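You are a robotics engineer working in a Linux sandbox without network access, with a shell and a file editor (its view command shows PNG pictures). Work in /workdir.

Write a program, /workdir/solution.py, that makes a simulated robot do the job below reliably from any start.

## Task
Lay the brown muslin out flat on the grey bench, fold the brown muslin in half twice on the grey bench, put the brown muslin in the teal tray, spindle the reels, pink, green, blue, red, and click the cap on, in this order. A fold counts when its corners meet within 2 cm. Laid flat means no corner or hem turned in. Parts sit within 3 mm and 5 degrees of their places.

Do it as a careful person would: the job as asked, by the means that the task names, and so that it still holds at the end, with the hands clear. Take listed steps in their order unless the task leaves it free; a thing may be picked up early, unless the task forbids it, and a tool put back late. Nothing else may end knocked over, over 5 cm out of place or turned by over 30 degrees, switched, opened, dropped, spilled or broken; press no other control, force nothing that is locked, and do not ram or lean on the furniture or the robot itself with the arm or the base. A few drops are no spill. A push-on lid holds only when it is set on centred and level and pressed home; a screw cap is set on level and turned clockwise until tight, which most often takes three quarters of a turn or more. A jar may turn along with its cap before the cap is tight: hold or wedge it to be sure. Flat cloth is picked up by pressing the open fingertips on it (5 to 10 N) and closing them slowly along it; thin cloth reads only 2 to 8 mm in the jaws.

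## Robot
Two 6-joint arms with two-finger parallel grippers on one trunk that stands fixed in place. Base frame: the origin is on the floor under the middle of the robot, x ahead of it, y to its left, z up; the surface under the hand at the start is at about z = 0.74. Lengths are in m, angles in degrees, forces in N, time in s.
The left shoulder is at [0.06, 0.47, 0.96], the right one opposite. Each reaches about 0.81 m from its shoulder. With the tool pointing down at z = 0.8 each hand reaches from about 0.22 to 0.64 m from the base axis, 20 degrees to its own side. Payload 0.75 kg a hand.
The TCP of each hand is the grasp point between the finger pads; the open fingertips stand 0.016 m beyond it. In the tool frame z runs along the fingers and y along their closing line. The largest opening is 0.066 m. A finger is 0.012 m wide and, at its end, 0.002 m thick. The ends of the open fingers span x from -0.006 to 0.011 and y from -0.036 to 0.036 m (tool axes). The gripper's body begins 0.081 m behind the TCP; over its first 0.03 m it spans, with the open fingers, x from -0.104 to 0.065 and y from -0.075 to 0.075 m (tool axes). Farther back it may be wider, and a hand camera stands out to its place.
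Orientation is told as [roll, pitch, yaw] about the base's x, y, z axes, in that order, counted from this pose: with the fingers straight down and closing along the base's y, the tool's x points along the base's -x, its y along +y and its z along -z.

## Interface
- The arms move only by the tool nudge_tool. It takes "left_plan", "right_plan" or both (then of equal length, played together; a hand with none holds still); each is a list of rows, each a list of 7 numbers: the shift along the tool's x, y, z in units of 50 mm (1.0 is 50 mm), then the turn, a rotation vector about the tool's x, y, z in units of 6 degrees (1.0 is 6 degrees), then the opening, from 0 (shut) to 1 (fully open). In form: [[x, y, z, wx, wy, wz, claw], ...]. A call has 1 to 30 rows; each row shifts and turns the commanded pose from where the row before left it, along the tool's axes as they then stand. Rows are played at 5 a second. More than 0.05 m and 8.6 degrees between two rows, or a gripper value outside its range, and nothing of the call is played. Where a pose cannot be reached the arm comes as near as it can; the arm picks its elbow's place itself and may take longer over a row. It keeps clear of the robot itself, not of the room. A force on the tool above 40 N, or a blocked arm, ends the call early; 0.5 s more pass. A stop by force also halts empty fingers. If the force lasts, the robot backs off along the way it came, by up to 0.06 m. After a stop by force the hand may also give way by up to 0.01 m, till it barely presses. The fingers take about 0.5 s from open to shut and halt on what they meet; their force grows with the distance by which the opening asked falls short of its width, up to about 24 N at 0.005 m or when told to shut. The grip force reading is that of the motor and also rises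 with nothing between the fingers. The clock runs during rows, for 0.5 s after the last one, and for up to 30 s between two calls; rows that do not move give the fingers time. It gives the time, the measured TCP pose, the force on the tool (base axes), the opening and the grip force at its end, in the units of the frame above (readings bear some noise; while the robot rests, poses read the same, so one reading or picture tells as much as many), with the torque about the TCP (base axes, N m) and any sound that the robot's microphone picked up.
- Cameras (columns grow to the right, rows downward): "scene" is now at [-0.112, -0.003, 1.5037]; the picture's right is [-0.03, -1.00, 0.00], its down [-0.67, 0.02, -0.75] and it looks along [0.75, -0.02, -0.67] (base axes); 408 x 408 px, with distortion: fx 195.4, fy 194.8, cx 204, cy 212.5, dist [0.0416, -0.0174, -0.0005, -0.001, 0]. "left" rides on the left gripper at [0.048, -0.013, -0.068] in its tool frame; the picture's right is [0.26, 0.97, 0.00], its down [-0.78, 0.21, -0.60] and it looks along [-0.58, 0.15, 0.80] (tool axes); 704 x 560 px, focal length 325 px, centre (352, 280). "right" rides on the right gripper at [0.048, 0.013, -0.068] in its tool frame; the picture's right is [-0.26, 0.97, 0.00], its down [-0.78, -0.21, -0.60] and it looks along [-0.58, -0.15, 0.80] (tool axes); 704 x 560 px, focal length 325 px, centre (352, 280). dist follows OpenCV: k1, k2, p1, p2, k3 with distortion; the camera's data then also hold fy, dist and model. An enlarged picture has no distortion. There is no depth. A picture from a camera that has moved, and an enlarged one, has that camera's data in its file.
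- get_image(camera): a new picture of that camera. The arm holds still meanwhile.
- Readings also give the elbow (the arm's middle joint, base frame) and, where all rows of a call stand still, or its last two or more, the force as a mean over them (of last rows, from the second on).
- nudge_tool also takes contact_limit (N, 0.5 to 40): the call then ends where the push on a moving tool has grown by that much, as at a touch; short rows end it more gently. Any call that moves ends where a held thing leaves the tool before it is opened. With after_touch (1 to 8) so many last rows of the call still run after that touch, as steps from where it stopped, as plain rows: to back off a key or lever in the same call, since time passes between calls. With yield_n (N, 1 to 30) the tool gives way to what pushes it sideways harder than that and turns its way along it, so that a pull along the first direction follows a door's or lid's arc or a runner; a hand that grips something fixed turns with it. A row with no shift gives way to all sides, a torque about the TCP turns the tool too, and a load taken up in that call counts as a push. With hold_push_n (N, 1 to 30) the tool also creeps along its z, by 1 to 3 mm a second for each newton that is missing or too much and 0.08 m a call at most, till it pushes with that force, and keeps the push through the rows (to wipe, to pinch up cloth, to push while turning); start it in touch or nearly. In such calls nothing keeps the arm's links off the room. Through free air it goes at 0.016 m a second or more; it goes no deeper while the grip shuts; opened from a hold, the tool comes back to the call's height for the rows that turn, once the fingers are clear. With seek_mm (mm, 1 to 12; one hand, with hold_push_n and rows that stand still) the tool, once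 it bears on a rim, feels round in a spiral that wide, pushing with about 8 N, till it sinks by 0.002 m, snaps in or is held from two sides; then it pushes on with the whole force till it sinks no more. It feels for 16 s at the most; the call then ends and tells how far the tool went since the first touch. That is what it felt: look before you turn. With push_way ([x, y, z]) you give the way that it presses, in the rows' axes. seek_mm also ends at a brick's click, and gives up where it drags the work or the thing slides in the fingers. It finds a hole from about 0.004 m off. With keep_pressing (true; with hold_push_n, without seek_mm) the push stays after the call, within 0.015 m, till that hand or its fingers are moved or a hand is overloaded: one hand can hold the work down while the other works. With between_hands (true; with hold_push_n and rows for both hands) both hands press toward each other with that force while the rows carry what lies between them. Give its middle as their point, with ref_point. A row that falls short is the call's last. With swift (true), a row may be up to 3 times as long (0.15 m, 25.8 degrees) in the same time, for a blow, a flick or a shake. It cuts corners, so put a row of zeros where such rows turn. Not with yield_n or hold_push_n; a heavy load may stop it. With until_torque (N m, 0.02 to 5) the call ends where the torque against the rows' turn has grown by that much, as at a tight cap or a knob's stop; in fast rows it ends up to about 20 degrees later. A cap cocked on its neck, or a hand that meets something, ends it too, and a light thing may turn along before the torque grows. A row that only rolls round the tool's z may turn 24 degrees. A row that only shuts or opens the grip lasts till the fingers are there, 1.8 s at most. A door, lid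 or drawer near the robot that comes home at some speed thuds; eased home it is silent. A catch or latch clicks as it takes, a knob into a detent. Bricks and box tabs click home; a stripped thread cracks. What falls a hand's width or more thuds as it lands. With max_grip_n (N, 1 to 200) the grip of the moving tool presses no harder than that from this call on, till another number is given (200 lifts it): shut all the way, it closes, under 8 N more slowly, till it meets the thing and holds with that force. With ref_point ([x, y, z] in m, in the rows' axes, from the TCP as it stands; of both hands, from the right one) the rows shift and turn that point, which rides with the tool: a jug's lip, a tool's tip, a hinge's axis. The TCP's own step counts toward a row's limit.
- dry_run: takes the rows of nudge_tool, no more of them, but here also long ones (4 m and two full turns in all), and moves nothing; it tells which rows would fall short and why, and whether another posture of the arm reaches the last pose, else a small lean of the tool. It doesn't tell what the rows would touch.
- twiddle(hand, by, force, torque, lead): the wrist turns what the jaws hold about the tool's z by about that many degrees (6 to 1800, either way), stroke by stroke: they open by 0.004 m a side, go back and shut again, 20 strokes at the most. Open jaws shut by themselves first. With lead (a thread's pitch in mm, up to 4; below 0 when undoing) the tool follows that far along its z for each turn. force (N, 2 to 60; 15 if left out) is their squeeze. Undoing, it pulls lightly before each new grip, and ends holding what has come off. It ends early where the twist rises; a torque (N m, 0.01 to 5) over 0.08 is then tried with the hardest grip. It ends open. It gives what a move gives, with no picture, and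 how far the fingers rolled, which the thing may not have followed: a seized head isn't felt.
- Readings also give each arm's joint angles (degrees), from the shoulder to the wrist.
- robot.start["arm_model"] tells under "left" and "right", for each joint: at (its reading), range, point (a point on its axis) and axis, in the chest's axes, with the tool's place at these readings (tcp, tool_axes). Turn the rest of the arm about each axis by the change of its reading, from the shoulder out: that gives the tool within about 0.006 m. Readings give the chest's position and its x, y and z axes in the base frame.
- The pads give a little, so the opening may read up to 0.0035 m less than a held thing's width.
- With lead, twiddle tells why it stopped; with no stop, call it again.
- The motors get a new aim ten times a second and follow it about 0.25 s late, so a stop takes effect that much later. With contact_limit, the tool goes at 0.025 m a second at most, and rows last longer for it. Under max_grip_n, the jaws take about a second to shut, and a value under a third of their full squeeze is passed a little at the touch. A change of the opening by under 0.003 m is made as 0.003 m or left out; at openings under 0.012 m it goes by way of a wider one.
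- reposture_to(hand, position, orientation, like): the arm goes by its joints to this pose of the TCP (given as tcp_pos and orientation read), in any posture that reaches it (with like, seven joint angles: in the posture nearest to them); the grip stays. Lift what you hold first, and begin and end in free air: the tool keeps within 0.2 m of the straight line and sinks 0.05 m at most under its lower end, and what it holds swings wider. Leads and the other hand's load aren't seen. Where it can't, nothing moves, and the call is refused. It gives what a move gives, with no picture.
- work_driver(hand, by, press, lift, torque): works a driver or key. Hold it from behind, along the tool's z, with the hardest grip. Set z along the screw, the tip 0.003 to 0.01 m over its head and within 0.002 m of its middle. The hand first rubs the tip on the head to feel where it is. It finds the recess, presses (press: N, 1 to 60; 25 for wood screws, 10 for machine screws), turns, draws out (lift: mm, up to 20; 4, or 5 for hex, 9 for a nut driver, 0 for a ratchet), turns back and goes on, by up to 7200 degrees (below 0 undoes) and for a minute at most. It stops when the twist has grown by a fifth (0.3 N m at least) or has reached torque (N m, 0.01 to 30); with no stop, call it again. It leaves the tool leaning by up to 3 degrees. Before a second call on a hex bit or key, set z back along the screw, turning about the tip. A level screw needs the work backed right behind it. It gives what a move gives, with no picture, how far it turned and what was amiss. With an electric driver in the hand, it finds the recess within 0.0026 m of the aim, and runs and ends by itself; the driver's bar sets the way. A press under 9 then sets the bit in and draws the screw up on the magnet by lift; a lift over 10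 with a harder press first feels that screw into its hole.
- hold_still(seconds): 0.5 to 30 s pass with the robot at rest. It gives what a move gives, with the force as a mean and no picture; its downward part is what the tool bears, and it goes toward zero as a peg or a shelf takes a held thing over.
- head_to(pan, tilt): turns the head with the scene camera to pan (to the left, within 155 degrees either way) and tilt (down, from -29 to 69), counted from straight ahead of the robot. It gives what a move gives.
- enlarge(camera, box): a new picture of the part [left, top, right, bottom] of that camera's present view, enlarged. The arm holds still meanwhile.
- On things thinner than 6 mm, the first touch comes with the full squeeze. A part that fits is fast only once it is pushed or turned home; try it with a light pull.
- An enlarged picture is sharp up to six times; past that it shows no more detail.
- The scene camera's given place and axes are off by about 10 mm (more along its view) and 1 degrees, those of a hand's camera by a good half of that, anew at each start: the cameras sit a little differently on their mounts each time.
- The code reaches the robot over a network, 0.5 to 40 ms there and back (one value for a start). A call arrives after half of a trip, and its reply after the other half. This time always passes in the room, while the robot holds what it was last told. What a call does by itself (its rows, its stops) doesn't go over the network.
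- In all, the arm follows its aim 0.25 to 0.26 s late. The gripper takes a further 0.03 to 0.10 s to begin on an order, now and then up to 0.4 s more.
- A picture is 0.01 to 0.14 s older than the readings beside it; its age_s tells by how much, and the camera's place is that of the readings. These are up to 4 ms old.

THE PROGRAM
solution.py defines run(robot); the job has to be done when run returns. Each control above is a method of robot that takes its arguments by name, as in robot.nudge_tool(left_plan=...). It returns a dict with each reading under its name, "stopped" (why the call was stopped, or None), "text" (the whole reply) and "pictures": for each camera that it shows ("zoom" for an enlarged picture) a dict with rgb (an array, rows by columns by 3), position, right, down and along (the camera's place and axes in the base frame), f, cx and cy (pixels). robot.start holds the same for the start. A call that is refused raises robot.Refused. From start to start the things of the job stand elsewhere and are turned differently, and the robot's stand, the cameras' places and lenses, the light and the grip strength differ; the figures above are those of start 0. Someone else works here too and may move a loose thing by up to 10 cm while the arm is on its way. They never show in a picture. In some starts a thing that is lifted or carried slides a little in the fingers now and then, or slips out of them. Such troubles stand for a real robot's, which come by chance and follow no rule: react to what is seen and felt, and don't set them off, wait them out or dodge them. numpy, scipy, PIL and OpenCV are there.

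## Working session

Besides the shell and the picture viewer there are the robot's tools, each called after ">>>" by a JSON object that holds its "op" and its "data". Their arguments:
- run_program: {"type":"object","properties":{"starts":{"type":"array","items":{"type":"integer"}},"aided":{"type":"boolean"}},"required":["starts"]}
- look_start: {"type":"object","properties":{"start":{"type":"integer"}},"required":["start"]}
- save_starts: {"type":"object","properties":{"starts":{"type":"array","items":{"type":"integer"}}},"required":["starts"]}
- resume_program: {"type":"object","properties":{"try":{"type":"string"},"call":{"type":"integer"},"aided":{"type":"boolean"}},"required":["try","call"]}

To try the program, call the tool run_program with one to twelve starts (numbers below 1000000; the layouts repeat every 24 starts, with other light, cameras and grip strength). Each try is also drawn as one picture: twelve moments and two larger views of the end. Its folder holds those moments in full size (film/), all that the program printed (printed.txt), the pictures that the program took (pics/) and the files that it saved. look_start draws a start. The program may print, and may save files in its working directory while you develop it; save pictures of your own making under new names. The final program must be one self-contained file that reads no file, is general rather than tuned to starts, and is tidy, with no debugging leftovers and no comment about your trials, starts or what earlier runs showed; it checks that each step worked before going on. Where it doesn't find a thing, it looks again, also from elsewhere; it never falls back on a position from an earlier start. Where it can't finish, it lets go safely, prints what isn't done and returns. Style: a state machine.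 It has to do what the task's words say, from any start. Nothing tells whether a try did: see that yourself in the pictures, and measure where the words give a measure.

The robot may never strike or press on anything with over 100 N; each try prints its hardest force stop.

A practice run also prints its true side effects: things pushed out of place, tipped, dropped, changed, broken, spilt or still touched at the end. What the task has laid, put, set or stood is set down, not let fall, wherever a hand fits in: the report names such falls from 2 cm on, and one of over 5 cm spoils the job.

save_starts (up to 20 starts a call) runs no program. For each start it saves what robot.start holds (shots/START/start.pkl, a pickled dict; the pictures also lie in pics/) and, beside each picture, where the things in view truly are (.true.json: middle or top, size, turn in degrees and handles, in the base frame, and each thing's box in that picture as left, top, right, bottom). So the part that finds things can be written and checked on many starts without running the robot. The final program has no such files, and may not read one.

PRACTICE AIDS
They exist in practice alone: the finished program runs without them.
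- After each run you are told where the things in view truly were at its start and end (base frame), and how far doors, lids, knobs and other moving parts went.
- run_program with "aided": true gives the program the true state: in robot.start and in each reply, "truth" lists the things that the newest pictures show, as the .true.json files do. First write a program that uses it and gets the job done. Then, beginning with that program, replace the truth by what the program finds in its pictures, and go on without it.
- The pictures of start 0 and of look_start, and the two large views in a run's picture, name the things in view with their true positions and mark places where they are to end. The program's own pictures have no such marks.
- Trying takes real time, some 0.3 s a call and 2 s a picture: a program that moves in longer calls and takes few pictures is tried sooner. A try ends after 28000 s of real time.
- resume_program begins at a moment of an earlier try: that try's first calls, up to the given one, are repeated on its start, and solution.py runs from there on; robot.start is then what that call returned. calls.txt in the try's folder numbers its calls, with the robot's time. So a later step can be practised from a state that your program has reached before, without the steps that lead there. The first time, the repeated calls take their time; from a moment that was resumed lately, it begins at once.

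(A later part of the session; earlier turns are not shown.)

```bash
cd /workdir; wc -l src/*.py; cat src/g_muslin.py
```

```text
   328 src/a_geometry.py
   143 src/b_rig.py
   348 src/c_vision.py
   250 src/d_calibration.py
    73 src/e_handling.py
   136 src/f_parts.py
   581 src/g_muslin.py
   424 src/h_spindle.py
   195 src/y_job.py
     6 src/z_run.py
  2484 total


# ---------------------------------------------------------------- the muslin

# The open fingers of a grip stand on both sides of a tip ("across"), on the cloth ("on"), or just inside a straight "edge".
Grip = namedtuple("Grip", "kind target spot axes opening")

PINCH_OPENING, PINCH_PRESS = 0.042, 6.0
BITE = 0.017            # a corner sticks out that far beyond a grip across it
EDGE_INSET = 0.012      # a grip at an edge lies that far inside it
FLAP = 0.06             # a pinch leaves a kink, so it keeps that far from the corners
CLOSE_SPAN = 0.152      # between the fingertips, when they hold the second crease
CLOSE_LEAN = 24.0       # the right hand then leans that far, to leave room for the left
PAIR_REACH = 0.232      # the farthest to the left that both hands reach so
FOUR_LAYERS = 0.002     # the least that they read in the jaws
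# Opening and height of fingers that close in on a pleat.
PLEAT_FUNNEL = ((0.05, 0.024), (0.034, 0.021), (0.022, 0.017), (0.015, 0.013))
# Distance still to go and height of a hand that lays a hanging cloth out behind it, in cloth lengths.
LAY_ROUTE = ((1.15, 1.06), (1.15, 0.92), (0.8, 0.85), (0.57, 0.64), (0.36, 0.43), (0.18, 0.22), (0.06, 0.1), (0.0, 0.055))
# Share of the way and height of a hand that trails a hanging cloth out.
TRAIL_ROUTE = ((0.0, 0.46), (0.15, 0.42), (0.4, 0.33), (0.65, 0.24), (0.85, 0.17), (1.0, 0.11))
# Distance from the bench's front edge, height and tilt of hands that lay the cloth out toward that edge, its flap beyond it.
FLAT_ROUTE = ((0.32, 0.31, 0), (0.32, 0.27, 0), (0.21, 0.25, 0), (0.14, 0.19, -5), (0.07, 0.125, -15), (0.01, 0.08, -25),
              (-0.025, 0.055, -30), (-0.025, 0.018, -30))
# Distance from the bench's front edge and height of hands that hang the cloth before that edge and draw it up over it.
OPEN_DRAPE = ((0.07, 0.33), (0.02, 0.35), (-0.05, 0.35)), ((-0.05, 0.2), (0.05, 0.18), (0.14, 0.135), (0.24, 0.07), (0.3, 0.03), (0.325, 0.014))
FOLDED_DRAPE = ((0.07, 0.21), (-0.04, 0.21), (-0.04, 0.1)), ((0.03, 0.085), (0.1, 0.05), (0.155, 0.025), (0.175, 0.01))
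# The same for the twice folded cloth, at the bench's edge and at the tray's wall, with the tilt of the right hand.
SQUARE_DRAPE = ((-0.035, 0.2, 0), (-0.035, 0.1, 0)), ((0.03, 0.088, 0), (0.1, 0.05, -12), (0.15, 0.025, -25), (0.172, 0.011, -25))
TRAY_DRAPE = ((-0.035, 0.23, 0), (-0.035, 0.13, 0)), ((0.03, 0.118, 0), (0.1, 0.08, 0), (0.165, 0.043, 0), (0.2, 0.016, 0))


def bench_pose(spot, axes, rise=0.0):
    """The pose with the fingertips that far above the spot."""
    return tip_pose(at_height(spot, BENCH_Z + 0.002 + rise + FINGERTIP_HALF_WIDTH * abs(axes[2, 0])), axes)


def tilted(axes, degrees):
    """The axes turned so that the fingers point that much farther ahead of the robot."""
    return turn([0.0, -np.radians(degrees), 0.0]) @ axes


def hover_pose(grip):
    """The pose from which the hand's camera sees the spot of the grip."""
    return bench_pose(grip.spot - 0.04 * grip.axes[:2, 2], grip.axes, 0.05)


class Muslin:
    """Spreading, folding and carrying the muslin on the free part of the bench."""

    def __init__(self, rig, front, right, posts):
        self.rig, self.front, self.right, self.posts = rig, front, right, posts
        self.place = np.array([front + 0.032, max(right + 0.02, -0.04)])    # of the near right corner, laid flat
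        self.square_middle = min(right + 0.088, 0.03)                       # y of the hands that lay the second fold down
        self.near = np.array([front + 0.2, right + 0.15])
        self.chance = np.random.default_rng(0)
        self.moves = []         # what has been tried since the cloth was last opened up or lay flat

    # -- looking

    def see(self):
        """The cloth on the free part of the bench, or else anywhere on it."""
        chart, sheet = Chart((self.front - 0.002, -0.45), (0.95, 0.85), 0.0015), None
        for size in ((0.46, 0.6), (0.46, 1.3)):
            view = self.rig.scene_view(at_height(rectangle((self.front + 0.21, self.right + 0.2), size, 0.0), BENCH_Z))
            with contextlib.suppress(Trouble):
                sheet = Sheet(view, chart, self.near, 0.004)
            if sheet and view.sees(at_height(sheet.edge, BENCH_Z), 5).all():
                break
        if sheet is None:
            raise Trouble("the muslin is not in sight")
        self.near = sheet.middle
        snap(self.rig, sheet)  #D
        return sheet

    def see_close(self, hand, spot, radius=0.075):
        low = np.maximum(spot - radius, [self.front, -np.inf])
        view = self.rig.look(hand)
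        save(f'h{self.rig.ncall:03d}', view)  #D
        return Sheet(view, Chart(low, spot + radius, radius / 110), spot, 0.0006)

    @staticmethod
    def is_flat(sheet):
        tips = sheet.corners(0.15)
        sides = [norm(a.corner - b.corner) for a, b in zip(tips, tips[1:] + tips[:1])]
        return (all(abs(tip.angle - 90) < 9 and tip.crooked < 0.007 and tip.blunt < 0.008 for tip in tips)
                and min(sides) > CLOTH_SIDE - 0.017 and sheet.share > 0.94)

    def is_flat_but_near(self, sheet):
        """Whether the cloth lies flat as far as it lies on the bench, but too near to its edge."""
        _, right, left, _ = sheet.corners(0.12)
        hem, reach = left.corner - right.corner, (left.corner[0] + right.corner[0]) / 2 - self.front
        return (all(abs(tip.angle - 90) < 9 and tip.crooked < 0.007 and tip.blunt < 0.008 for tip in (left, right))
                and norm(hem) > CLOTH_SIDE - 0.017 and abs(heading(hem) - 90) < 12 and sheet.share > 0.96 * min(reach / CLOTH_SIDE, 1.0)
                and 0.22 < min(left.corner[0], right.corner[0]) - self.front < CLOTH_SIDE + 0.012)

    def see_in_tray(self, tray):
        corners = rectangle(tray[:2], np.full(2, TRAY_SIZE - 0.008), tray[2])
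        view = self.rig.scene_view(at_height(corners, BENCH_Z), 0.02)
        sheet = Sheet(view, Chart(corners.min(0), corners.max(0), 0.001), tray, 0.004, TRAY_FLOOR)
        snap(self.rig, sheet)  #D
        return sheet

    @staticmethod
    def is_folded(sheet, times, slack=0.0):
        """Whether the outline is that of the cloth folded so many times, edge on edge, with its crease across the bench."""
        tips = sheet.corners()
        over = np.array([norm(a.corner - b.corner) for a, b in zip(tips, tips[1:] + tips[:1])]) - np.tile(
            [CLOTH_SIDE / 2, CLOTH_SIDE / times], 2)
        log('   folded', times, f3(over * 1000, 0), f3(sheet.share * 2 ** times, 2))  #D
        return (all(abs(tip.angle - 90) < 22 and tip.blunt < 0.014 for tip in tips) and -0.016 - slack < over.min()
                and over.max() < 0.013 + slack and sheet.share * 2 ** times < 1.12)

    def lies_ready(self, sheet):
        """Whether the cloth lies flat, and where both hands can fold it."""
        return self.is_flat(sheet) and sheet.edge[:, 0].min() > self.front + 0.003 and all(self.side_grips(sheet).values())

    # -- taking hold

    def fits(self, hand, spot, axes, opening):
        fingers, pose = spot + np.outer((1, -1), opening / 2 * axes[:2, 1]), bench_pose(spot, axes)
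        return (fingers[:, 0].min() > self.front + 0.002 and fingers[:, 1].min() > self.right - 0.065
                and platform_gap(pose) > 0.004 and all(clearance(hand, pose, width, self.posts) > 0.006 for width in (opening, opening / 2, 0)))

    def plan_grip(self, hand, sheet, target, yaw=None):
        """The cost of the best way for that hand to pinch the cloth at the target, and that grip; or None."""
        arm, options = self.rig.arms[hand], []
        wanted = arm.heading_to(target) if yaw is None else yaw
        for turned in range(-60, 61, 15):
            spot = sheet.pinch_spot(target, wanted + turned, PINCH_OPENING)
            axes = None if spot is None else arm.level_grip(at_height(spot, BENCH_Z), wanted + turned)
            if axes is not None and self.fits(hand, spot, axes, PINCH_OPENING):
                options.append((abs(turned) / (100 if yaw is None else 30) + 100 * norm(spot - target) + (lean_of(axes) / 25) ** 2,
                                Grip("on", target, spot, axes, PINCH_OPENING)))
        return min(options, key=lambda option: option[0], default=None)

    @staticmethod
    def straddles(sheet, tip, yaw):
        """Spots and openings for a grip across the tip, the best first."""
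        ways = ((sheet.straddle_spot(tip, yaw, opening, share * BITE), opening)
                for share in (1.0, 0.85, 0.7) for opening in (0.064, 0.054))
        return ((spot, opening) for spot, opening in ways if spot is not None)

    def plan_tip(self, hand, sheet, tip):
        """Like plan_grip, for a grip across the tip or else as near to it as can be."""
        arm, options = self.rig.arms[hand], [self.plan_grip(hand, sheet, tip.point)]
        for turned in range(-110, 111, 10):
            yaw = arm.heading_to(tip.point) + turned
            askew = abs(wrap(yaw - heading(tip.inward), 180))
            for rank, (spot, opening) in enumerate(self.straddles(sheet, tip, yaw) if askew < 35 else ()):
                axes = arm.level_grip(at_height(spot, BENCH_Z), yaw)
                if axes is not None and self.fits(hand, spot, axes, opening):
                    options.append((askew / 40 + abs(turned) / 150 + rank / 5 + (lean_of(axes) / 25) ** 2,
                                    Grip("across", tip.point, spot, axes, opening)))
                    break
        return min(filter(None, options), key=lambda option: option[0], default=None)

    def edge_grip(self, hand, point, inward, yaw, inset=EDGE_INSET):
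        """The grip just inside that point of an edge, or None."""
        spot = point + inset * inward
        axes = self.rig.arms[hand].level_grip(at_height(spot, BENCH_Z), yaw)
        if axes is None or not self.fits(hand, spot, axes, PINCH_OPENING):
            return None
        return Grip("edge", point, spot, axes, PINCH_OPENING)

    def side_grips(self, sheet, along=None):
        """The grips on the left and the right hem, that far from the near corners or else in the middle."""
        near_right, far_right, far_left, near_left = sheet.corners()
        if along is None:
            points = {"left": (near_left.corner + far_left.corner) / 2, "right": (near_right.corner + far_right.corner) / 2}
        else:
            points = {"left": sheet.beside(near_left.index, -along), "right": sheet.beside(near_right.index, along)}
        return {h: self.edge_grip(h, points[h], inward, heading(inward))
                for h in HANDS for inward in [unit(points[OTHER[h]] - points[h])]}

    def hover(self, grips):
        travel(self.rig, {h: hover_pose(g) for h, g in grips.items()}, 0.86, opening={h: FULL_OPENING for h in grips}, step=0.045)

    def aim(self, hand, grip):
        """The grip as the hand's own camera sees it from just above."""
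        sheet = self.see_close(hand, grip.spot)
        if grip.kind == "edge":
            shift = sheet.edge_shift(grip.target, unit(grip.spot - grip.target), 0.0, 0.024)
            return grip._replace(target=grip.target + shift, spot=grip.spot + shift)
        tips = [tip for tip in sheet.tips(0.024) if grip.kind == "across" and norm(tip.point - grip.target) < 0.03]
        for tip in sorted(tips, key=lambda tip: norm(tip.point - grip.target)):
            for spot, opening in self.straddles(sheet, tip, yaw_of(grip.axes)):
                if self.fits(hand, spot, grip.axes, opening):
                    return grip._replace(target=tip.point, spot=spot, opening=opening)
        spot = sheet.pinch_spot(grip.spot, yaw_of(grip.axes), PINCH_OPENING)
        if spot is None or norm(spot - grip.spot) > 0.035 or not self.fits(hand, spot, grip.axes, PINCH_OPENING):
            raise Trouble("the muslin is not where it was seen")
        return grip._replace(kind="on", spot=spot, opening=PINCH_OPENING)

    def holds(self, hand):
        return self.rig.jaws[hand] == 0 and self.rig.opening(hand) > 0.0005

    def pinch(self, hand, grip, press):
        """From just above, press the open fingertips down and shut them slowly; tells whether they caught the cloth."""
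        rig = self.rig
        down = bench_pose(grip.spot, grip.axes, grip.opening / 2 * abs(grip.axes[2, 1]))
        rig.move({hand: (down[0] + 0.015 * UP, grip.axes)}, within=0.002, opening={hand: grip.opening})
        if norm(rig.pose(hand)[0] - down[0]) > 0.025:
            raise Trouble("a hand did not get down to the muslin")
        rig.follow({hand: [down, rig.arms[hand].pressing_pose(*down, -0.7 * press * UP)]}, step=0.008, pressing=True)
        rig.set_jaws({hand: grip.opening}, rows=2, **pushing_down(rig, hand, press))
        log('  pressed', grip.kind, f3(grip.spot), 'yaw', round(yaw_of(grip.axes)), st(rig, hand))  #D
        for _ in range(4):
            if not rig.set_jaws({hand: 0.0}, rows=max(1 + int(rig.jaws[hand] / 0.007), 6), **pushing_down(rig, hand, press)):
                break
            rig.jaws[hand], rig.aim[hand] = rig.opening(hand), read_pose(rig.reading, hand)
        rig.follow({hand: [bench_pose(grip.spot, grip.axes, rise) for rise in (0.0, 0.015)]}, step=0.012)
        log('  shut', st(rig, hand)); save(f'g{rig.ncall:03d}', rig.look(hand))  #D
        if not self.holds(hand):
            rig.move({hand: hover_pose(grip)}, opening={hand: FULL_OPENING})
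        return self.holds(hand)

    def take(self, hand, grip):
        """Aim from above and take the cloth; gives the grip as it was made."""
        for _ in range(3):
            grip = self.aim(hand, grip)
            if self.pinch(hand, grip, PINCH_PRESS - (grip.kind == "across")):
                return grip
        raise Trouble("the fingers did not catch the muslin")

    # -- carrying

    def carry(self, routes, step=0.03, within=None):
        """Take the cloth through waypoints (tip, axes), the hands leaning as far as their arms need."""
        rig = self.rig
        poses = {h: [reachable_pose(rig, h, tip, axes) for tip, axes in route] for h, route in routes.items()}
        stopped = rig.follow(poses, step=step) or rig.correct({h: route[-1] for h, route in poses.items()}, within)
        if stopped or not all(self.holds(hand) for hand in routes):
            raise Trouble("the muslin slipped out of the fingers")

    def glide(self, goals, step=0.035):
        """Carry the cloth straight to each hand's (tip, axes)."""
        rig, routes = self.rig, {}
        shares = np.linspace(0, 1, 2 + int(max(norm(tip - rig.tip(h)) for h, (tip, _) in goals.items()) / 0.07))[1:]
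        for hand, (tip, axes) in goals.items():
            here, now, last = rig.tip(hand), rig.pose(hand)[1], reachable_pose(rig, hand, tip, axes)[1]
            routes[hand] = [(here + t * (tip - here), now @ turn(t * rotvec_of(now.T @ last))) for t in shares]
< truncated lines 255-360 >
...           self.trail("left", sheet, grip, first, last)
            sheet = self.see()
            end = sheet.tip_toward(heading(first - last))
            hem = sheet.beside(end.index, 0.1) - sheet.beside(end.index, 0.04)
            plan = (self.plan_grip("right", sheet, sheet.beside(end.index, 0.075), heading(hem) - 90)
                    or self.plan_grip("right", sheet, sheet.beside(end.index, -FLAP)))
            log('  trail', f3(norm(end.point - last)), plan and f3(plan[0]))  #D
            if plan and norm(end.point - last) > 0.3:
                self.take_one("right", plan[1])
                return
            self.lay_down("left")
            sheet = self.see()
            grip = self.take_one(*self.choose_tip(sheet, [sheet.tip_toward(heading(first - last))], ["left"]) or ("left", None))
        raise Trouble("the muslin does not trail out")

    def open_up(self, sheet, grip):
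        """Lay the cloth out as a triangle; the left hand then changes over to the hem that juts out of it."""
        rig = self.rig
        self.take_crosswise(sheet, grip)
        apart = np.clip(norm(rig.tip("left") - rig.tip("right")) - 0.02, 0.22, 0.38)
        axes = {h: pointing(-SIDE[h] * 35) for h in HANDS}
        self.glide({h: (np.array([self.front + 0.08, self.right + 0.22 + SIDE[h] * apart / 2, BENCH_Z + 0.3]), axes[h])
                    for h in HANDS})
        apart = self.stretch(0.43)
        routes = {h: [(np.array([self.front + 0.31 - 0.25 * back, self.right + 0.04 + apart * (h == "left"), BENCH_Z + 0.25 * up]),
                       axes[h]) for back, up in LAY_ROUTE] for h in HANDS}
        self.glide({h: route[0] for h, route in routes.items()})
        self.carry({h: route[1:] for h, route in routes.items()}, step=0.022)
        self.release(["left"])
        checkpoint(JOB[0], 'triangle')  #D
        sheet = self.see()
        tip = sheet.tip_toward(162).index
        inward = perp(unit(sheet.beside(tip, -0.02) - sheet.beside(tip, -0.1)))
        self.take_one("left", self.edge_grip("left", sheet.beside(tip, -FLAP), inward, heading(inward)))
        self.lay_by_hem(sheet)

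    def plan_hem(self, sheet):
        """Both hands' grips beside the part of the outline that looks most like a hem, or None."""
        choices = []
        for a, b in itertools.permutations(sheet.tips(), 2):
            length, inward = norm(b.point - a.point), perp(unit(b.point - a.point))
            bow = np.abs((sheet.arc(a.index, b.index) - a.point) @ inward).max()
            rest = sheet.arc(b.index, a.index)
            rest = rest[(rest - a.point) @ inward > FLAP - 0.005]
            if not (0.24 < length < 0.365 and bow < 0.04 and len(rest)):
                continue
            right, left = sorted((rest[0], rest[-1]), key=lambda point: point[1])
            plans = {hand: self.plan_grip(hand, sheet, point, heading(left - right) - 90)
                     for hand, point in (("left", left), ("right", right))}
            log('  hem', f3(a.point), f3(b.point), [p and f3(p[0], 1) for p in plans.values()])  #D
            if all(plans.values()) and hands_apart({h: hover_pose(grip) for h, (_, grip) in plans.items()}) > 0.03:
                doubt = abs(length - 0.338) / 0.03 + bow / 0.012 + corner_doubt(a) + corner_doubt(b) - 2 * inward[0]
                choices.append((doubt + sum(cost for cost, _ in plans.values()) / 4 + self.chance.random(),
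                                {h: grip for h, (_, grip) in plans.items()}))
        return min(choices, key=lambda choice: choice[0])[1] if choices else None

    def take_both(self, grips):
        if not all(grips.values()):
            raise Trouble("the muslin is out of reach")
        self.hover(grips)
        return {hand: self.take(hand, grip) for hand, grip in grips.items()}

    def lay_by_hem(self, sheet):
        """Hang the cloth from both hands and draw it over the bench's edge, so that its lower hem lies open."""
        rig = self.rig
        span = (rig.tip("left") - rig.tip("right"))[:2]
        apart, centre, middle = norm(span) - 0.015, rig.tip("right")[:2] + span / 2, self.place[1] + CLOTH_SIDE / 2 + 0.005
        axes = {h: pointing(np.clip(wrap(yaw_of(rig.pose(h)[1]) + 90 - heading(span)), -80, 80)) for h in HANDS}
        lifted = {h: (at_height(centre + SIDE[h] * apart / 2 * unit(span) + 0.4 * (sheet.middle - centre), BENCH_Z + 0.15),
                      pointing(yaw_of(rig.pose(h)[1]))) for h in HANDS}
        if all(rig.arms[h].leaned_to_reach(*lifted[h]) is not None for h in HANDS):
            self.glide(lifted)
        self.glide({h: (np.array([self.front + 0.12, middle + SIDE[h] * apart / 2, BENCH_Z + 0.33]), axes[h]) for h in HANDS})
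        log('  lay rough', f3(apart))  #D
        self.drape(middle, self.stretch(CLOTH_SIDE - 0.03), axes, OPEN_DRAPE)
        self.release(HANDS)

    def lay_flat(self, grips):
        """Lay the cloth out toward the robot, with the flap beyond the grips hanging over the edge, and draw that up."""
        rig, grips = self.rig, self.take_both(grips)
        apart, middle = norm(grips["left"].spot - grips["right"].spot) - 0.002, self.place[1] + CLOTH_SIDE / 2 - 0.015
        self.glide({h: (at_height(grip.spot + (0.06, 0.0), BENCH_Z + 0.16), grip.axes) for h, grip in grips.items()})
        routes = {h: [(np.array([self.front + x, middle + SIDE[h] * apart / 2, BENCH_Z + up]), tilted(pointing(-SIDE[h] * 90), tilt))
                      for x, up, tilt in FLAT_ROUTE] for h in HANDS}
        log('  lay fine', f3(apart))  #D
        self.glide({h: route[0] for h, route in routes.items()})
        self.carry({h: route[1:] for h, route in routes.items()}, step=0.022)
        checkpoint(JOB[0], 'overhang')  #D
        self.slide(self.see(), middle)

    def slide(self, sheet, middle):
        """Press the fingertips on the cloth behind its far corners, and slide it on until it lies well on the bench.

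        The strokes draw apart a little, which keeps the cloth taut between them."""
        rig, strokes = self.rig, {}
        for hand, behind in (("left", 0.04), ("right", 0.07)):
            side = sheet.edge[SIDE[hand] * (sheet.edge[:, 1] - middle) > 0.08]
            far = max(side[:, 0].max(initial=0.0), self.front + 0.21)
            spots = [np.array([x - behind, middle + SIDE[hand] * (CLOTH_SIDE / 2 - inset)])
                     for x, inset in zip(np.linspace(far, self.place[0] + CLOTH_SIDE, 5), (0.04, 0.029, 0.026, 0.024, 0.022))]
            axes = reachable_pose(rig, hand, at_height(spots[-1], BENCH_Z + 0.002), pointing(rig.arms[hand].heading_to(spots[2])))[1]
            strokes[hand] = [rig.arms[hand].pressing_pose(*bench_pose(spot, axes), -(2.5 + lean_of(axes) / 10) * UP) for spot in spots]
        for hand, ((place, axes), *_) in strokes.items():
            if rig.jaws[hand] == 0:
                self.let_go([hand], 0.03)
            travel(rig, {hand: (place + 0.025 * UP, axes)}, 0.83, opening={hand: 0.008})
            rig.follow({hand: [(place, axes)]}, step=0.01, pressing=True)
            log('  press', st(rig, hand))  #D
        rig.follow({h: stroke[1:] for h, stroke in strokes.items()}, step=0.012, pressing=True)
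        log('  drawn', *[st(rig, h) for h in HANDS])  #D
        rig.follow({h: [(stroke[-1][0] + 0.05 * UP, stroke[-1][1])] for h, stroke in strokes.items()}, step=0.015)
        park(rig)

    def drape(self, middle, apart, axes, route):
        """Hang the cloth in front of the bench and draw it up over the edge, which strokes its hem out."""
        for part, step in zip(route, (0.03, 0.023)):
            self.carry({h: [(np.array([self.front + x, middle + SIDE[h] * apart / 2, BENCH_Z + up]), axes[h]) for x, up in part]
                        for h in HANDS}, step)

    # -- folding

    def fold_once(self, sheet):
        """Lift the cloth by the middles of two hems, so that its halves hang together, and lay them down."""
        grips = self.take_both(self.side_grips(sheet))
        checkpoint(JOB[0], 'gripped')  #D
        self.carry({h: [(at_height(grip.spot, BENCH_Z + up), grip.axes) for up in (0.08, 0.2)] for h, grip in grips.items()}, 0.025)
        peek(self.rig, 'lifted')  #D
        apart = norm(grips["left"].spot - grips["right"].spot) - 0.002
        self.drape(self.right + 0.16, apart, {h: pointing(-SIDE[h] * 90) for h in HANDS}, FOLDED_DRAPE)
        self.release(HANDS, 0.03, rows=4)
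        peek(self.rig, 'once')  #D

    def fold_twice(self, sheet):
        """Lift the strip by the middles of its long edges, turn it in the air and lay it down as a square.

        A pinch at the hems would take the top layer alone. So the left hand pinches the crease and draws it along
        the bench, which raises a pleat through both layers for the right hand."""
        near_right, far_right, far_left, near_left = (tip.corner for tip in sheet.corners())
        crease = (far_left + far_right) / 2
        along = unit(crease - (near_left + near_right) / 2)
        left = self.take_one("left", self.edge_grip("left", crease, -along, heading(along), 0.009))
        for pull in (0.05, 0.025):
            start = self.rig.tip("left")[:2]
            self.carry({"left": [(at_height(start + way * along, BENCH_Z + 0.008), left.axes) for way in (0.0, pull)]}, 0.02)
            near_right, _, _, near_left = (tip.corner for tip in self.see().corners())
            log('  pleat', f3(CLOTH_SIDE - norm(near_left - near_right)))  #D
            if CLOTH_SIDE - norm(near_left - near_right) > 0.048:
                break
        hems = (near_left + near_right) / 2
        self.take_pleat(self.close_grip("right", hems, 0.015 * along, pointing(heading(along), CLOSE_LEAN), PLEAT_FUNNEL[0][0]), along)
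        peek(self.rig, 'ridge')  #D
        checkpoint(JOB[0], 'gripped2')  #D
        self.drape_square(((0.0, 0.11), (0.0, 0.2)), np.array([self.front, self.square_middle]), SQUARE_DRAPE)

    def close_grip(self, hand, target, inset, axes, opening):
        """A grip with both hands close together and turned alike."""
        axes = reachable_pose(self.rig, hand, at_height(target + inset, BENCH_Z + 0.003), axes)[1]
        return Grip("edge", target, target + inset, axes, opening)

    def take_pleat(self, grip, along):
        """Shut the right hand's fingers round the pleat without pressing on it, which would drag the top layer.

        They narrow as they come down, which stands the pleat upright, and shut at its foot."""
        rig = self.rig
        self.hover({"right": grip})
        spot = grip.spot + self.see_close("right", grip.spot).edge_shift(grip.target, along, 0.03, 0.06)
        funnel = [(*bench_pose(spot, grip.axes, rise), width) for width, rise in PLEAT_FUNNEL for _ in range(2)]
        for rise in (0.003, 0.001, 0.0):
            rig.move({"right": funnel[0][:2]}, within=0.0015, opening={"right": grip.opening}, step=0.015)
            rig.play({"right": funnel[2:]})
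            save(f'g{rig.ncall:03d}', rig.look("right"))  #D
            rig.move({"right": bench_pose(spot, grip.axes, rise)}, within=0.0015, step=0.005)
            log('  ridge', f3(grip.spot), f3(spot - grip.spot), st(rig, "right"))  #D
            rig.set_jaws({"right": 0.0})
            log('  shut', st(rig, "right")); save(f'g{rig.ncall:03d}', rig.look("right"))  #D
            if rig.opening("right") >= FOUR_LAYERS:
                return
            rig.set_jaws({"right": funnel[-1][2]})
        raise Trouble("the fingers did not catch all layers")

    def lay_in_tray(self, sheet, tray):
        """Lift the square by the ends of its crease and lay it in the tray, which stands beside it.

        The hands are tilted, so that one finger scoops the crease off the bench before the other touches the top layer."""
        _, far_right, far_left, _ = (tip.corner for tip in sheet.corners())
        along = unit(far_left - far_right)
        inward, yaw = perp(along), heading(along)
        grips = {"left": self.close_grip("left", far_left, 0.006 * inward - 0.022 * along, tilted(pointing(yaw), -10), 0.03),
                 "right": self.close_grip("right", far_right, 0.011 * inward + 0.016 * along,
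                                          tilted(pointing(yaw, CLOSE_LEAN + 2), -25), 0.034)}
        self.hover(grips)
        for hand, grip in grips.items():
            for _ in range(3):
                near, aside = self.see_close(hand, grip.target), -SIDE[hand] * along
                shift = (near.edge_shift(grip.target + 0.025 * aside, inward, 0.0, 0.02)
                         + near.edge_shift(grip.target + 0.03 * inward, aside, 0.0, 0.02))
                grip = grip._replace(target=grip.target + shift, spot=grip.spot + shift)
                if self.pinch(hand, grip, 4.0):
                    break
            else:
                raise Trouble("the fingers did not catch the crease")
            peek(self.rig, hand, PAIRS[1])  #D
        checkpoint(JOB[0], 'gripped3')  #D
        wall = np.array([tray[0] - TRAY_SIZE / 2, min(tray[1] - 0.015, PAIR_REACH)])
        self.drape_square(((0.01, 0.05), (0.05, 0.13), (0.1, 0.23)), wall, TRAY_DRAPE)

    def drape_square(self, lift, edge, route):
        """Lift the cloth by its second crease, hang it before an edge and draw it up over that."""
        left, right = (self.rig.tip(h) for h in HANDS)
        start, yaw, apart = (left + right)[:2] / 2, heading(left - right), min(norm(left - right) - 0.002, CLOSE_SPAN)

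        def carry(stations, step):
            self.carry({h: [(at_height(middle + SIDE[h] * apart / 2 * toward(way), BENCH_Z + up),
                             tilted(pointing(way, CLOSE_LEAN), tilt) if h == "right" else pointing(way))
                            for middle, up, way, tilt in stations] for h in HANDS}, step)

        carry([(start + back * perp(toward(yaw)), up, yaw, 0) for back, up in lift], 0.023)
        peek(self.rig, 'lifted', PAIRS[1]); log('  lifted w', self.rig.opening('left'), self.rig.opening('right'), f3(self.rig.tip('left') - self.rig.tip('right'))); save(f'g{self.rig.ncall:03d}', self.rig.look('right'))  #D
        start, end = start + lift[-1][0] * perp(toward(yaw)), edge + (0.07, 0.0)
        carry([(start + t * (end - start), lift[-1][1], yaw + t * (90 - yaw), 0) for t in (0.25, 0.5, 0.75, 1.0)], 0.022)
        for part, step in zip(route, (0.03, 0.022)):
            carry([(edge + (x, 0.0), up, 90, tilt) for x, up, tilt in part], step)
        self.release(HANDS, 0.03, rows=4)
        peek(self.rig, 'laid', PAIRS[1])  #D

    def take_off(self, sheet, tray):
        """Lift the cloth off the tray."""
        posts = self.posts
        self.posts = posts + [(*point, 0.006, BENCH_Z + TRAY_HEIGHT) for point in
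                              polygon_edges(rectangle(tray[:2], np.full(2, TRAY_SIZE - 0.005), tray[2]), 0.0, 22, 0.0)[0][:, :2]]
        try:
            self.fetch(sheet)
        finally:
            self.posts = posts
```

```bash
cd /workdir; cat src/y_job.py; cat src/z_run.py; cat dev/t47.py
```

```text
# ---------------------------------------------------------------- the job

class Job:
    """The state machine. Each state does or checks one step, and names the state that follows."""

    # State: how often it may be entered, the state that follows trouble in it, and the first step that is not done in it.
    STATES = {"survey": (3, "survey", 0), "move_tray_aside": (50, "move_tray_aside", 0), "spread": (30, "spread", 0),
              "fold_once": (8, "spread", 1), "fold_twice": (8, "spread", 1), "fetch_tray": (16, "fetch_tray", 2),
              "stow": (8, "check_tray", 2), "check_tray": (12, "check_tray", 2), "move_tray_back": (6, "move_tray_back", 3),
              "find_spindle": (4, "find_spindle", 4), "thread_reel": (24, "check_reel", 4), "check_reel": (30, "check_reel", 4),
              "put_cap_on": (14, "check_cap", 5), "check_cap": (18, "check_cap", 5)}
    STEPS = ("laying the muslin flat", "folding it twice", "putting it in the tray", "putting the tray back",
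             "spindling the reels", "clicking the cap on")

    def __init__(self, robot):
        self.rig = Rig(robot)
        self.state, self.visits = "survey", dict.fromkeys(self.STATES, 0)
        self.muslin = self.spindle = self.tray = self.tray_home = None
        self.trouble, self.taken_off = None, False

    def step(self):
        state = self.state
        most, fallback, _ = self.STATES[state]
        self.visits[state] += 1
        if self.visits[state] > most:
            self.give_up()
            return
        try:
            self.state = getattr(self, state)()
        except Trouble as trouble:
            log('TROUBLE', state, trouble)  #D
            self.state, self.trouble = fallback, trouble
            self.let_go()

    def let_go(self):
        """Set down what the hands hold and take them away, as far as that can be done."""
        phase = self.STATES[self.state][2]
        actions = [] if self.muslin is None else [self.muslin.put_down] if phase < 4 else [self.spindle.put_away]
        for action in actions + [lambda: withdraw(self.rig)]:
            with contextlib.suppress(Trouble):
                action()

    def give_up(self):
        self.let_go()
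        print(f"Gave up in '{self.state}' ({self.trouble}). Not done:", "; ".join(self.STEPS[self.STATES[self.state][2]:]))
        self.state = "done"

    # -- getting ready

    def survey(self):
        rig = self.rig
        rig.call("head_to", pan=0, tilt=48)
        rig.move(PARKED, opening={h: FULL_OPENING for h in HANDS})
        rig.scene = View(rig.call("get_image", camera="scene")["pictures"]["scene"])
        survey = Survey(rig)
        survey.take_pictures()
        agreement = survey.solve()
        if min(agreement.values()) < 0.55:
            for errors in (rig.scene_error, *(arm.errors for arm in rig.arms.values())):
                errors[:] = 0.0
            raise Trouble("the cameras do not agree")
        log(agreement, survey.board, survey.tray, survey.bench)  #D
        rig.scene = rig.scene.moved(rig.scene.place + rig.scene_error[:3], turn(rig.scene_error[3:]) @ rig.scene.axes)
        rig.board = self.board = survey.board  #D
        front, right = survey.bench[0], survey.board[1] + 0.17
        self.spindle = Spindle(rig, survey.board, front, guess_spindle(survey.shots[1]["view"], survey.board),
                               {name: hole - UP * REEL_HEIGHT / 2 for name, hole in survey.holes.items()})
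        self.muslin = Muslin(rig, front, right, self.spindle.posts())
        return "move_tray_aside"

    def tray_is_at(self, place):
        zone = at_height([[0.2, -0.1], [0.2, 0.75], [0.75, 0.2]], BENCH_Z)
        self.tray = find_tray(self.rig.scene_view(zone))
        log('  tray', f3(self.tray), 'true', f3(gauge(self, TRUTH['teal tray']['centre'])) if TRUTH else '')  #D
        return norm((self.tray - place)[:2]) < 0.012 and abs(self.tray[2] - place[2]) < 6

    def move_tray_aside(self):
        """The tray stands where the muslin is to lie, so it is slid out of the way for a while."""
        aside = np.array([self.muslin.front + 0.135, self.muslin.right + 0.67, 0.0])
        if self.tray_is_at(aside):
            return "spread"
        tray, rest, sheet = self.tray, aside[1] - self.tray[1], self.muslin.see()
        if np.abs((sheet.edge - tray[:2]) @ turn(UP * np.radians(tray[2]))[:2, :2]).max(1).min() < TRAY_SIZE / 2 + 0.006 \
                and not self.taken_off:
            self.muslin.take_off(sheet, tray)
            self.taken_off = True
            return "move_tray_aside"
        self.taken_off = False
        slide_tray(self.rig, tray, [np.array([aside[0], tray[1] + share * rest, turned * tray[2]])
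                                    for share, turned in ((0.12, 0.5), (0.33, 0.0), (1.0, 0.0))])
        self.tray_home = tray if self.tray_home is None else self.tray_home
        return "move_tray_aside"

    # -- the muslin

    def spread(self):
        sheet = self.muslin.see()
        if self.muslin.lies_ready(sheet):
            self.muslin.moves.clear()
            return "fold_once"
        self.trouble = "the muslin does not lie flat"
        self.muslin.open_further(sheet)
        return "move_tray_aside"

    def fold_once(self):
        sheet = self.muslin.see()
        if not self.muslin.lies_ready(sheet):
            raise Trouble("the muslin no longer lies flat")
        self.muslin.fold_once(sheet)
        return "fold_twice"

    def fold_twice(self):
        sheet = self.muslin.see()
        if not self.muslin.is_folded(sheet, 1):
            raise Trouble("the corners of the first fold do not meet")
        self.muslin.fold_twice(sheet)
        return "fetch_tray"

    def fetch_tray(self):
        """Both hands reach the tray only close beside the folded muslin."""
        sheet = self.muslin.see()
        if not self.muslin.is_folded(sheet, 2):
            self.trouble = "the corners of the second fold do not meet"
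            return "move_tray_aside"
        beside = np.array([TRAY_WITHIN_REACH, sheet.edge[:, 1].max() + TRAY_SIZE / 2 + 0.01, 0.0])
        if self.tray_is_at(beside):
            return "stow"
        slide_tray(self.rig, self.tray, [beside])
        return "fetch_tray"

    def stow(self):
        self.muslin.lay_in_tray(self.muslin.see(), self.tray)
        return "check_tray"

    def check_tray(self):
        self.tray_is_at(self.tray)
        try:
            sheet = self.muslin.see_in_tray(self.tray)
        except Trouble:
            return "fetch_tray"
        if self.muslin.is_folded(sheet, 2, slack=0.016):
            return "move_tray_back"
        self.trouble = "the muslin does not lie folded in the tray"
        return "move_tray_aside"

    def move_tray_back(self):
        if self.tray_is_at(self.tray_home):
            log('home', f3(tcorners(self.rig)) if TRUTH else '')  #D
            return "find_spindle"
        slide_tray(self.rig, self.tray, [self.tray_home])
        return "move_tray_back"

    # -- the reels and the cap

    def next_reel(self):
        return list(REEL_RADIUS)[len(self.spindle.threaded)]

    def find_spindle(self):
        self.spindle.see_tip()
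        return "thread_reel"

    def thread_reel(self):
        if not self.spindle.pick_up(self.next_reel()):
            self.spindle.set_down()
            return "thread_reel"
        self.spindle.thread()
        return "check_reel"

    def check_reel(self):
        name = self.next_reel()
        if self.spindle.top_reel(self.spindle.see_tip(), len(self.spindle.threaded) + 1) is not None:
            self.spindle.threaded.append(name)
            self.spindle.places.pop(name, None)
        return "put_cap_on" if len(self.spindle.threaded) == len(REEL_RADIUS) else "thread_reel"

    def put_cap_on(self):
        if not self.spindle.pick_up("cap"):
            self.spindle.set_down()
            return "put_cap_on"
        self.spindle.click_on()
        return "check_cap"

    def check_cap(self):
        gap = self.spindle.cap_gap()
        if gap is None:
            self.spindle.see_tip()
            return "put_cap_on"
        if gap > 0.003:
            self.trouble = "the cap is not home"
            self.spindle.press_cap(gap)
            return "check_cap"
        park(self.rig)
        return "done"


def run(robot):
    job = Job(robot)
    while job.state != "done":
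        job.step()
def STOP(job,t): return t>1150
```

```bash
cd /workdir; sed -n 250,375p src/g_muslin.py
```

```text
            if norm(apart) > most - 0.008:
                return min(norm(apart), most)
            self.carry({h: [(rig.tip(h) + SIDE[h] * 0.008 * unit(apart), rig.pose(h)[1])] for h in HANDS})
            gain, last = norm(rig.tip("left") - rig.tip("right")) - norm(apart), gain
            log('   stretch', f3(norm(apart) + gain), f3(gain), f3(rig.force('right')[1] - rig.force('left')[1], 1))  #D
            if gain + last < 0.02:
                return norm(apart) - 0.004

    def let_go(self, hands, opening=0.04, rows=2):
        """Open the hands where they are and lift them off."""
        rig = self.rig
        rig.set_jaws({h: opening for h in hands}, rows)
        rig.follow({h: [reachable_pose(rig, h, rig.tip(h) + 0.05 * UP, rig.pose(h)[1])] for h in hands}, step=0.02)

    def release(self, hands, opening=0.04, rows=2):
        self.let_go(hands, opening, rows)
        park(self.rig, hands)

    def put_down(self):
        """Lower whatever the hands still hold of the cloth onto the free part of the bench, and let go."""
        rig = self.rig
        holding = [h for h in HANDS if self.holds(h)]
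        if any(rig.tip(h)[2] > BENCH_Z + 0.03 for h in holding):
            inward = np.mean([np.clip(rig.tip(h)[:2], self.place + 0.08, self.place + (0.16, 0.2)) - rig.tip(h)[:2]
                              for h in holding], 0) * (len(holding) == 1 or np.array([1, 0]))
            axes = {h: rig.pose(h)[1] if len(holding) == 2 else pointing(yaw_of(rig.pose(h)[1])) for h in holding}
            rig.follow({h: [reachable_pose(rig, h, at_height(rig.tip(h)[:2] + inward, z), axes[h])
                            for z in (rig.tip(h)[2], BENCH_Z + 0.03)] for h in holding})
        if holding:
            self.release(holding)

    # -- spreading

    def open_further(self, sheet):
        """One step toward flat: lay the cloth flat if its near hem lies open, lay it out by any hem that shows, or open it up.

        A move that has not helped is not repeated for ever."""
        near_right, far_right, far_left, near_left = sheet.corners()
        hem, moves = near_left.corner - near_right.corner, self.moves
        hem_lies_open = (norm(hem) > CLOTH_SIDE - 0.02 and abs(heading(hem) - 90) < 30
                         and max(corner_doubt(near_left), corner_doubt(near_right)) < 2.5)
        if self.is_flat_but_near(sheet) and moves[-2:] != ["slide"] * 2:
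            moves.append("slide")
            self.slide(sheet, (far_left.corner[1] + far_right.corner[1]) / 2)
        elif (hem_lies_open and sheet.share > (0.6 if moves else 0.45) and moves[-3:] != ["flat"] * 3 and moves.count("flat") < 5
              and all(self.side_grips(sheet, FLAP).values())):
            moves.append("flat")
            self.lay_flat(self.side_grips(sheet, FLAP))
        elif sheet.share > 0.55 and moves.count("hem") < 3 and (grips := self.plan_hem(sheet)):
            moves.append("hem")
            self.take_both(grips)
            self.lay_by_hem(sheet)
        elif choice := self.choose_tip(sheet, sheet.tips(), ["left"]):
            moves[:] = ["open"]
            self.open_up(sheet, self.take_one(*choice))
        else:
            self.fetch(sheet)

    def choose_tip(self, sheet, tips, hands):
        """A hand and its grip at whichever of the tips looks most like a corner, or None."""
        choices = [(plan[0] / 3 + corner_doubt(tip) / 2 - 25 * norm(tip.point - sheet.middle) + self.chance.random(), hand, plan[1])
                   for tip in tips for hand in hands for plan in [self.plan_tip(hand, sheet, tip)] if plan]
        return min(choices, key=lambda choice: choice[0])[1:] if choices else None

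    def take_one(self, hand, grip):
        if grip is None:
            raise Trouble("the muslin is out of reach")
        self.hover({hand: grip})
        return self.take(hand, grip)

    def trail(self, hand, sheet, grip, first, last):
        """Hang the cloth up by the hand that holds it, and trail it out between two places, the gripped tip ahead."""
        ahead = self.rig.arms[hand].heading_to((first + last) / 2)
        yaw = yaw_of(grip.axes) + heading(first - last) - heading(grip.spot - grip.target)
        axes = pointing(ahead + np.clip(wrap(yaw - ahead), -100, 100))
        route = [(at_height(first + t * (last - first), BENCH_Z + up), axes) for t, up in TRAIL_ROUTE]
        self.glide({hand: (at_height((self.rig.tip(hand)[:2] + sheet.middle) / 2, BENCH_Z + 0.22), pointing(ahead))})
        self.glide({hand: route[0]})
        self.carry({hand: route[1:]}, step=0.025)

    def lay_down(self, hand):
        self.glide({hand: (at_height(self.rig.tip(hand), BENCH_Z + 0.03), pointing(yaw_of(self.rig.pose(hand)[1])))})
        self.release([hand])

    def fetch(self, sheet):
        """Lift the cloth with whichever hand reaches it, and lay it on the free part of the bench."""
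        choice = self.choose_tip(sheet, sheet.tips(), HANDS)
        if choice is None:
            plans = [(*plan, hand) for hand in HANDS for point in sheet.edge[::25] for plan in [self.plan_grip(hand, sheet, point)] if plan]
            choice = min(plans, key=lambda plan: plan[0] + self.chance.random())[:0:-1] if plans else ("left", None)
        grip = self.take_one(*choice)
        self.trail(choice[0], sheet, grip, *np.array([[self.front + 0.08, self.right + 0.09], [self.front + 0.26, self.right + 0.1]]))
        self.lay_down(choice[0])

    def take_crosswise(self, sheet, grip):
        """Trail the cloth out from the left hand. It then ends in a corner, and the right hand takes the far hem beside that."""
        first, last = np.array([self.front + 0.1, self.right + 0.05]), np.array([self.front + 0.21, self.right + 0.47])
        for _ in range(3):
            self.trail("left", sheet, grip, first, last)
            sheet = self.see()
            end = sheet.tip_toward(heading(first - last))
            hem = sheet.beside(end.index, 0.1) - sheet.beside(end.index, 0.04)
            plan = (self.plan_grip("right", sheet, sheet.beside(end.index, 0.075), heading(hem) - 90)
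                    or self.plan_grip("right", sheet, sheet.beside(end.index, -FLAP)))
            log('  trail', f3(norm(end.point - last)), plan and f3(plan[0]))  #D
            if plan and norm(end.point - last) > 0.3:
                self.take_one("right", plan[1])
                return
            self.lay_down("left")
            sheet = self.see()
            grip = self.take_one(*self.choose_tip(sheet, [sheet.tip_toward(heading(first - last))], ["left"]) or ("left", None))
        raise Trouble("the muslin does not trail out")

    def open_up(self, sheet, grip):
        """Lay the cloth out as a triangle; the left hand then changes over to the hem that juts out of it."""
        rig = self.rig
        self.take_crosswise(sheet, grip)
        apart = np.clip(norm(rig.tip("left") - rig.tip("right")) - 0.02, 0.22, 0.38)
        axes = {h: pointing(-SIDE[h] * 35) for h in HANDS}
        self.glide({h: (np.array([self.front + 0.08, self.right + 0.22 + SIDE[h] * apart / 2, BENCH_Z + 0.3]), axes[h])
                    for h in HANDS})
        apart = self.stretch(0.43)
        routes = {h: [(np.array([self.front + 0.31 - 0.25 * back, self.right + 0.04 + apart * (h == "left"), BENCH_Z + 0.25 * up]),
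                       axes[h]) for back, up in LAY_ROUTE] for h in HANDS}
        self.glide({h: route[0] for h, route in routes.items()})
        self.carry({h: route[1:] for h, route in routes.items()}, step=0.022)
```

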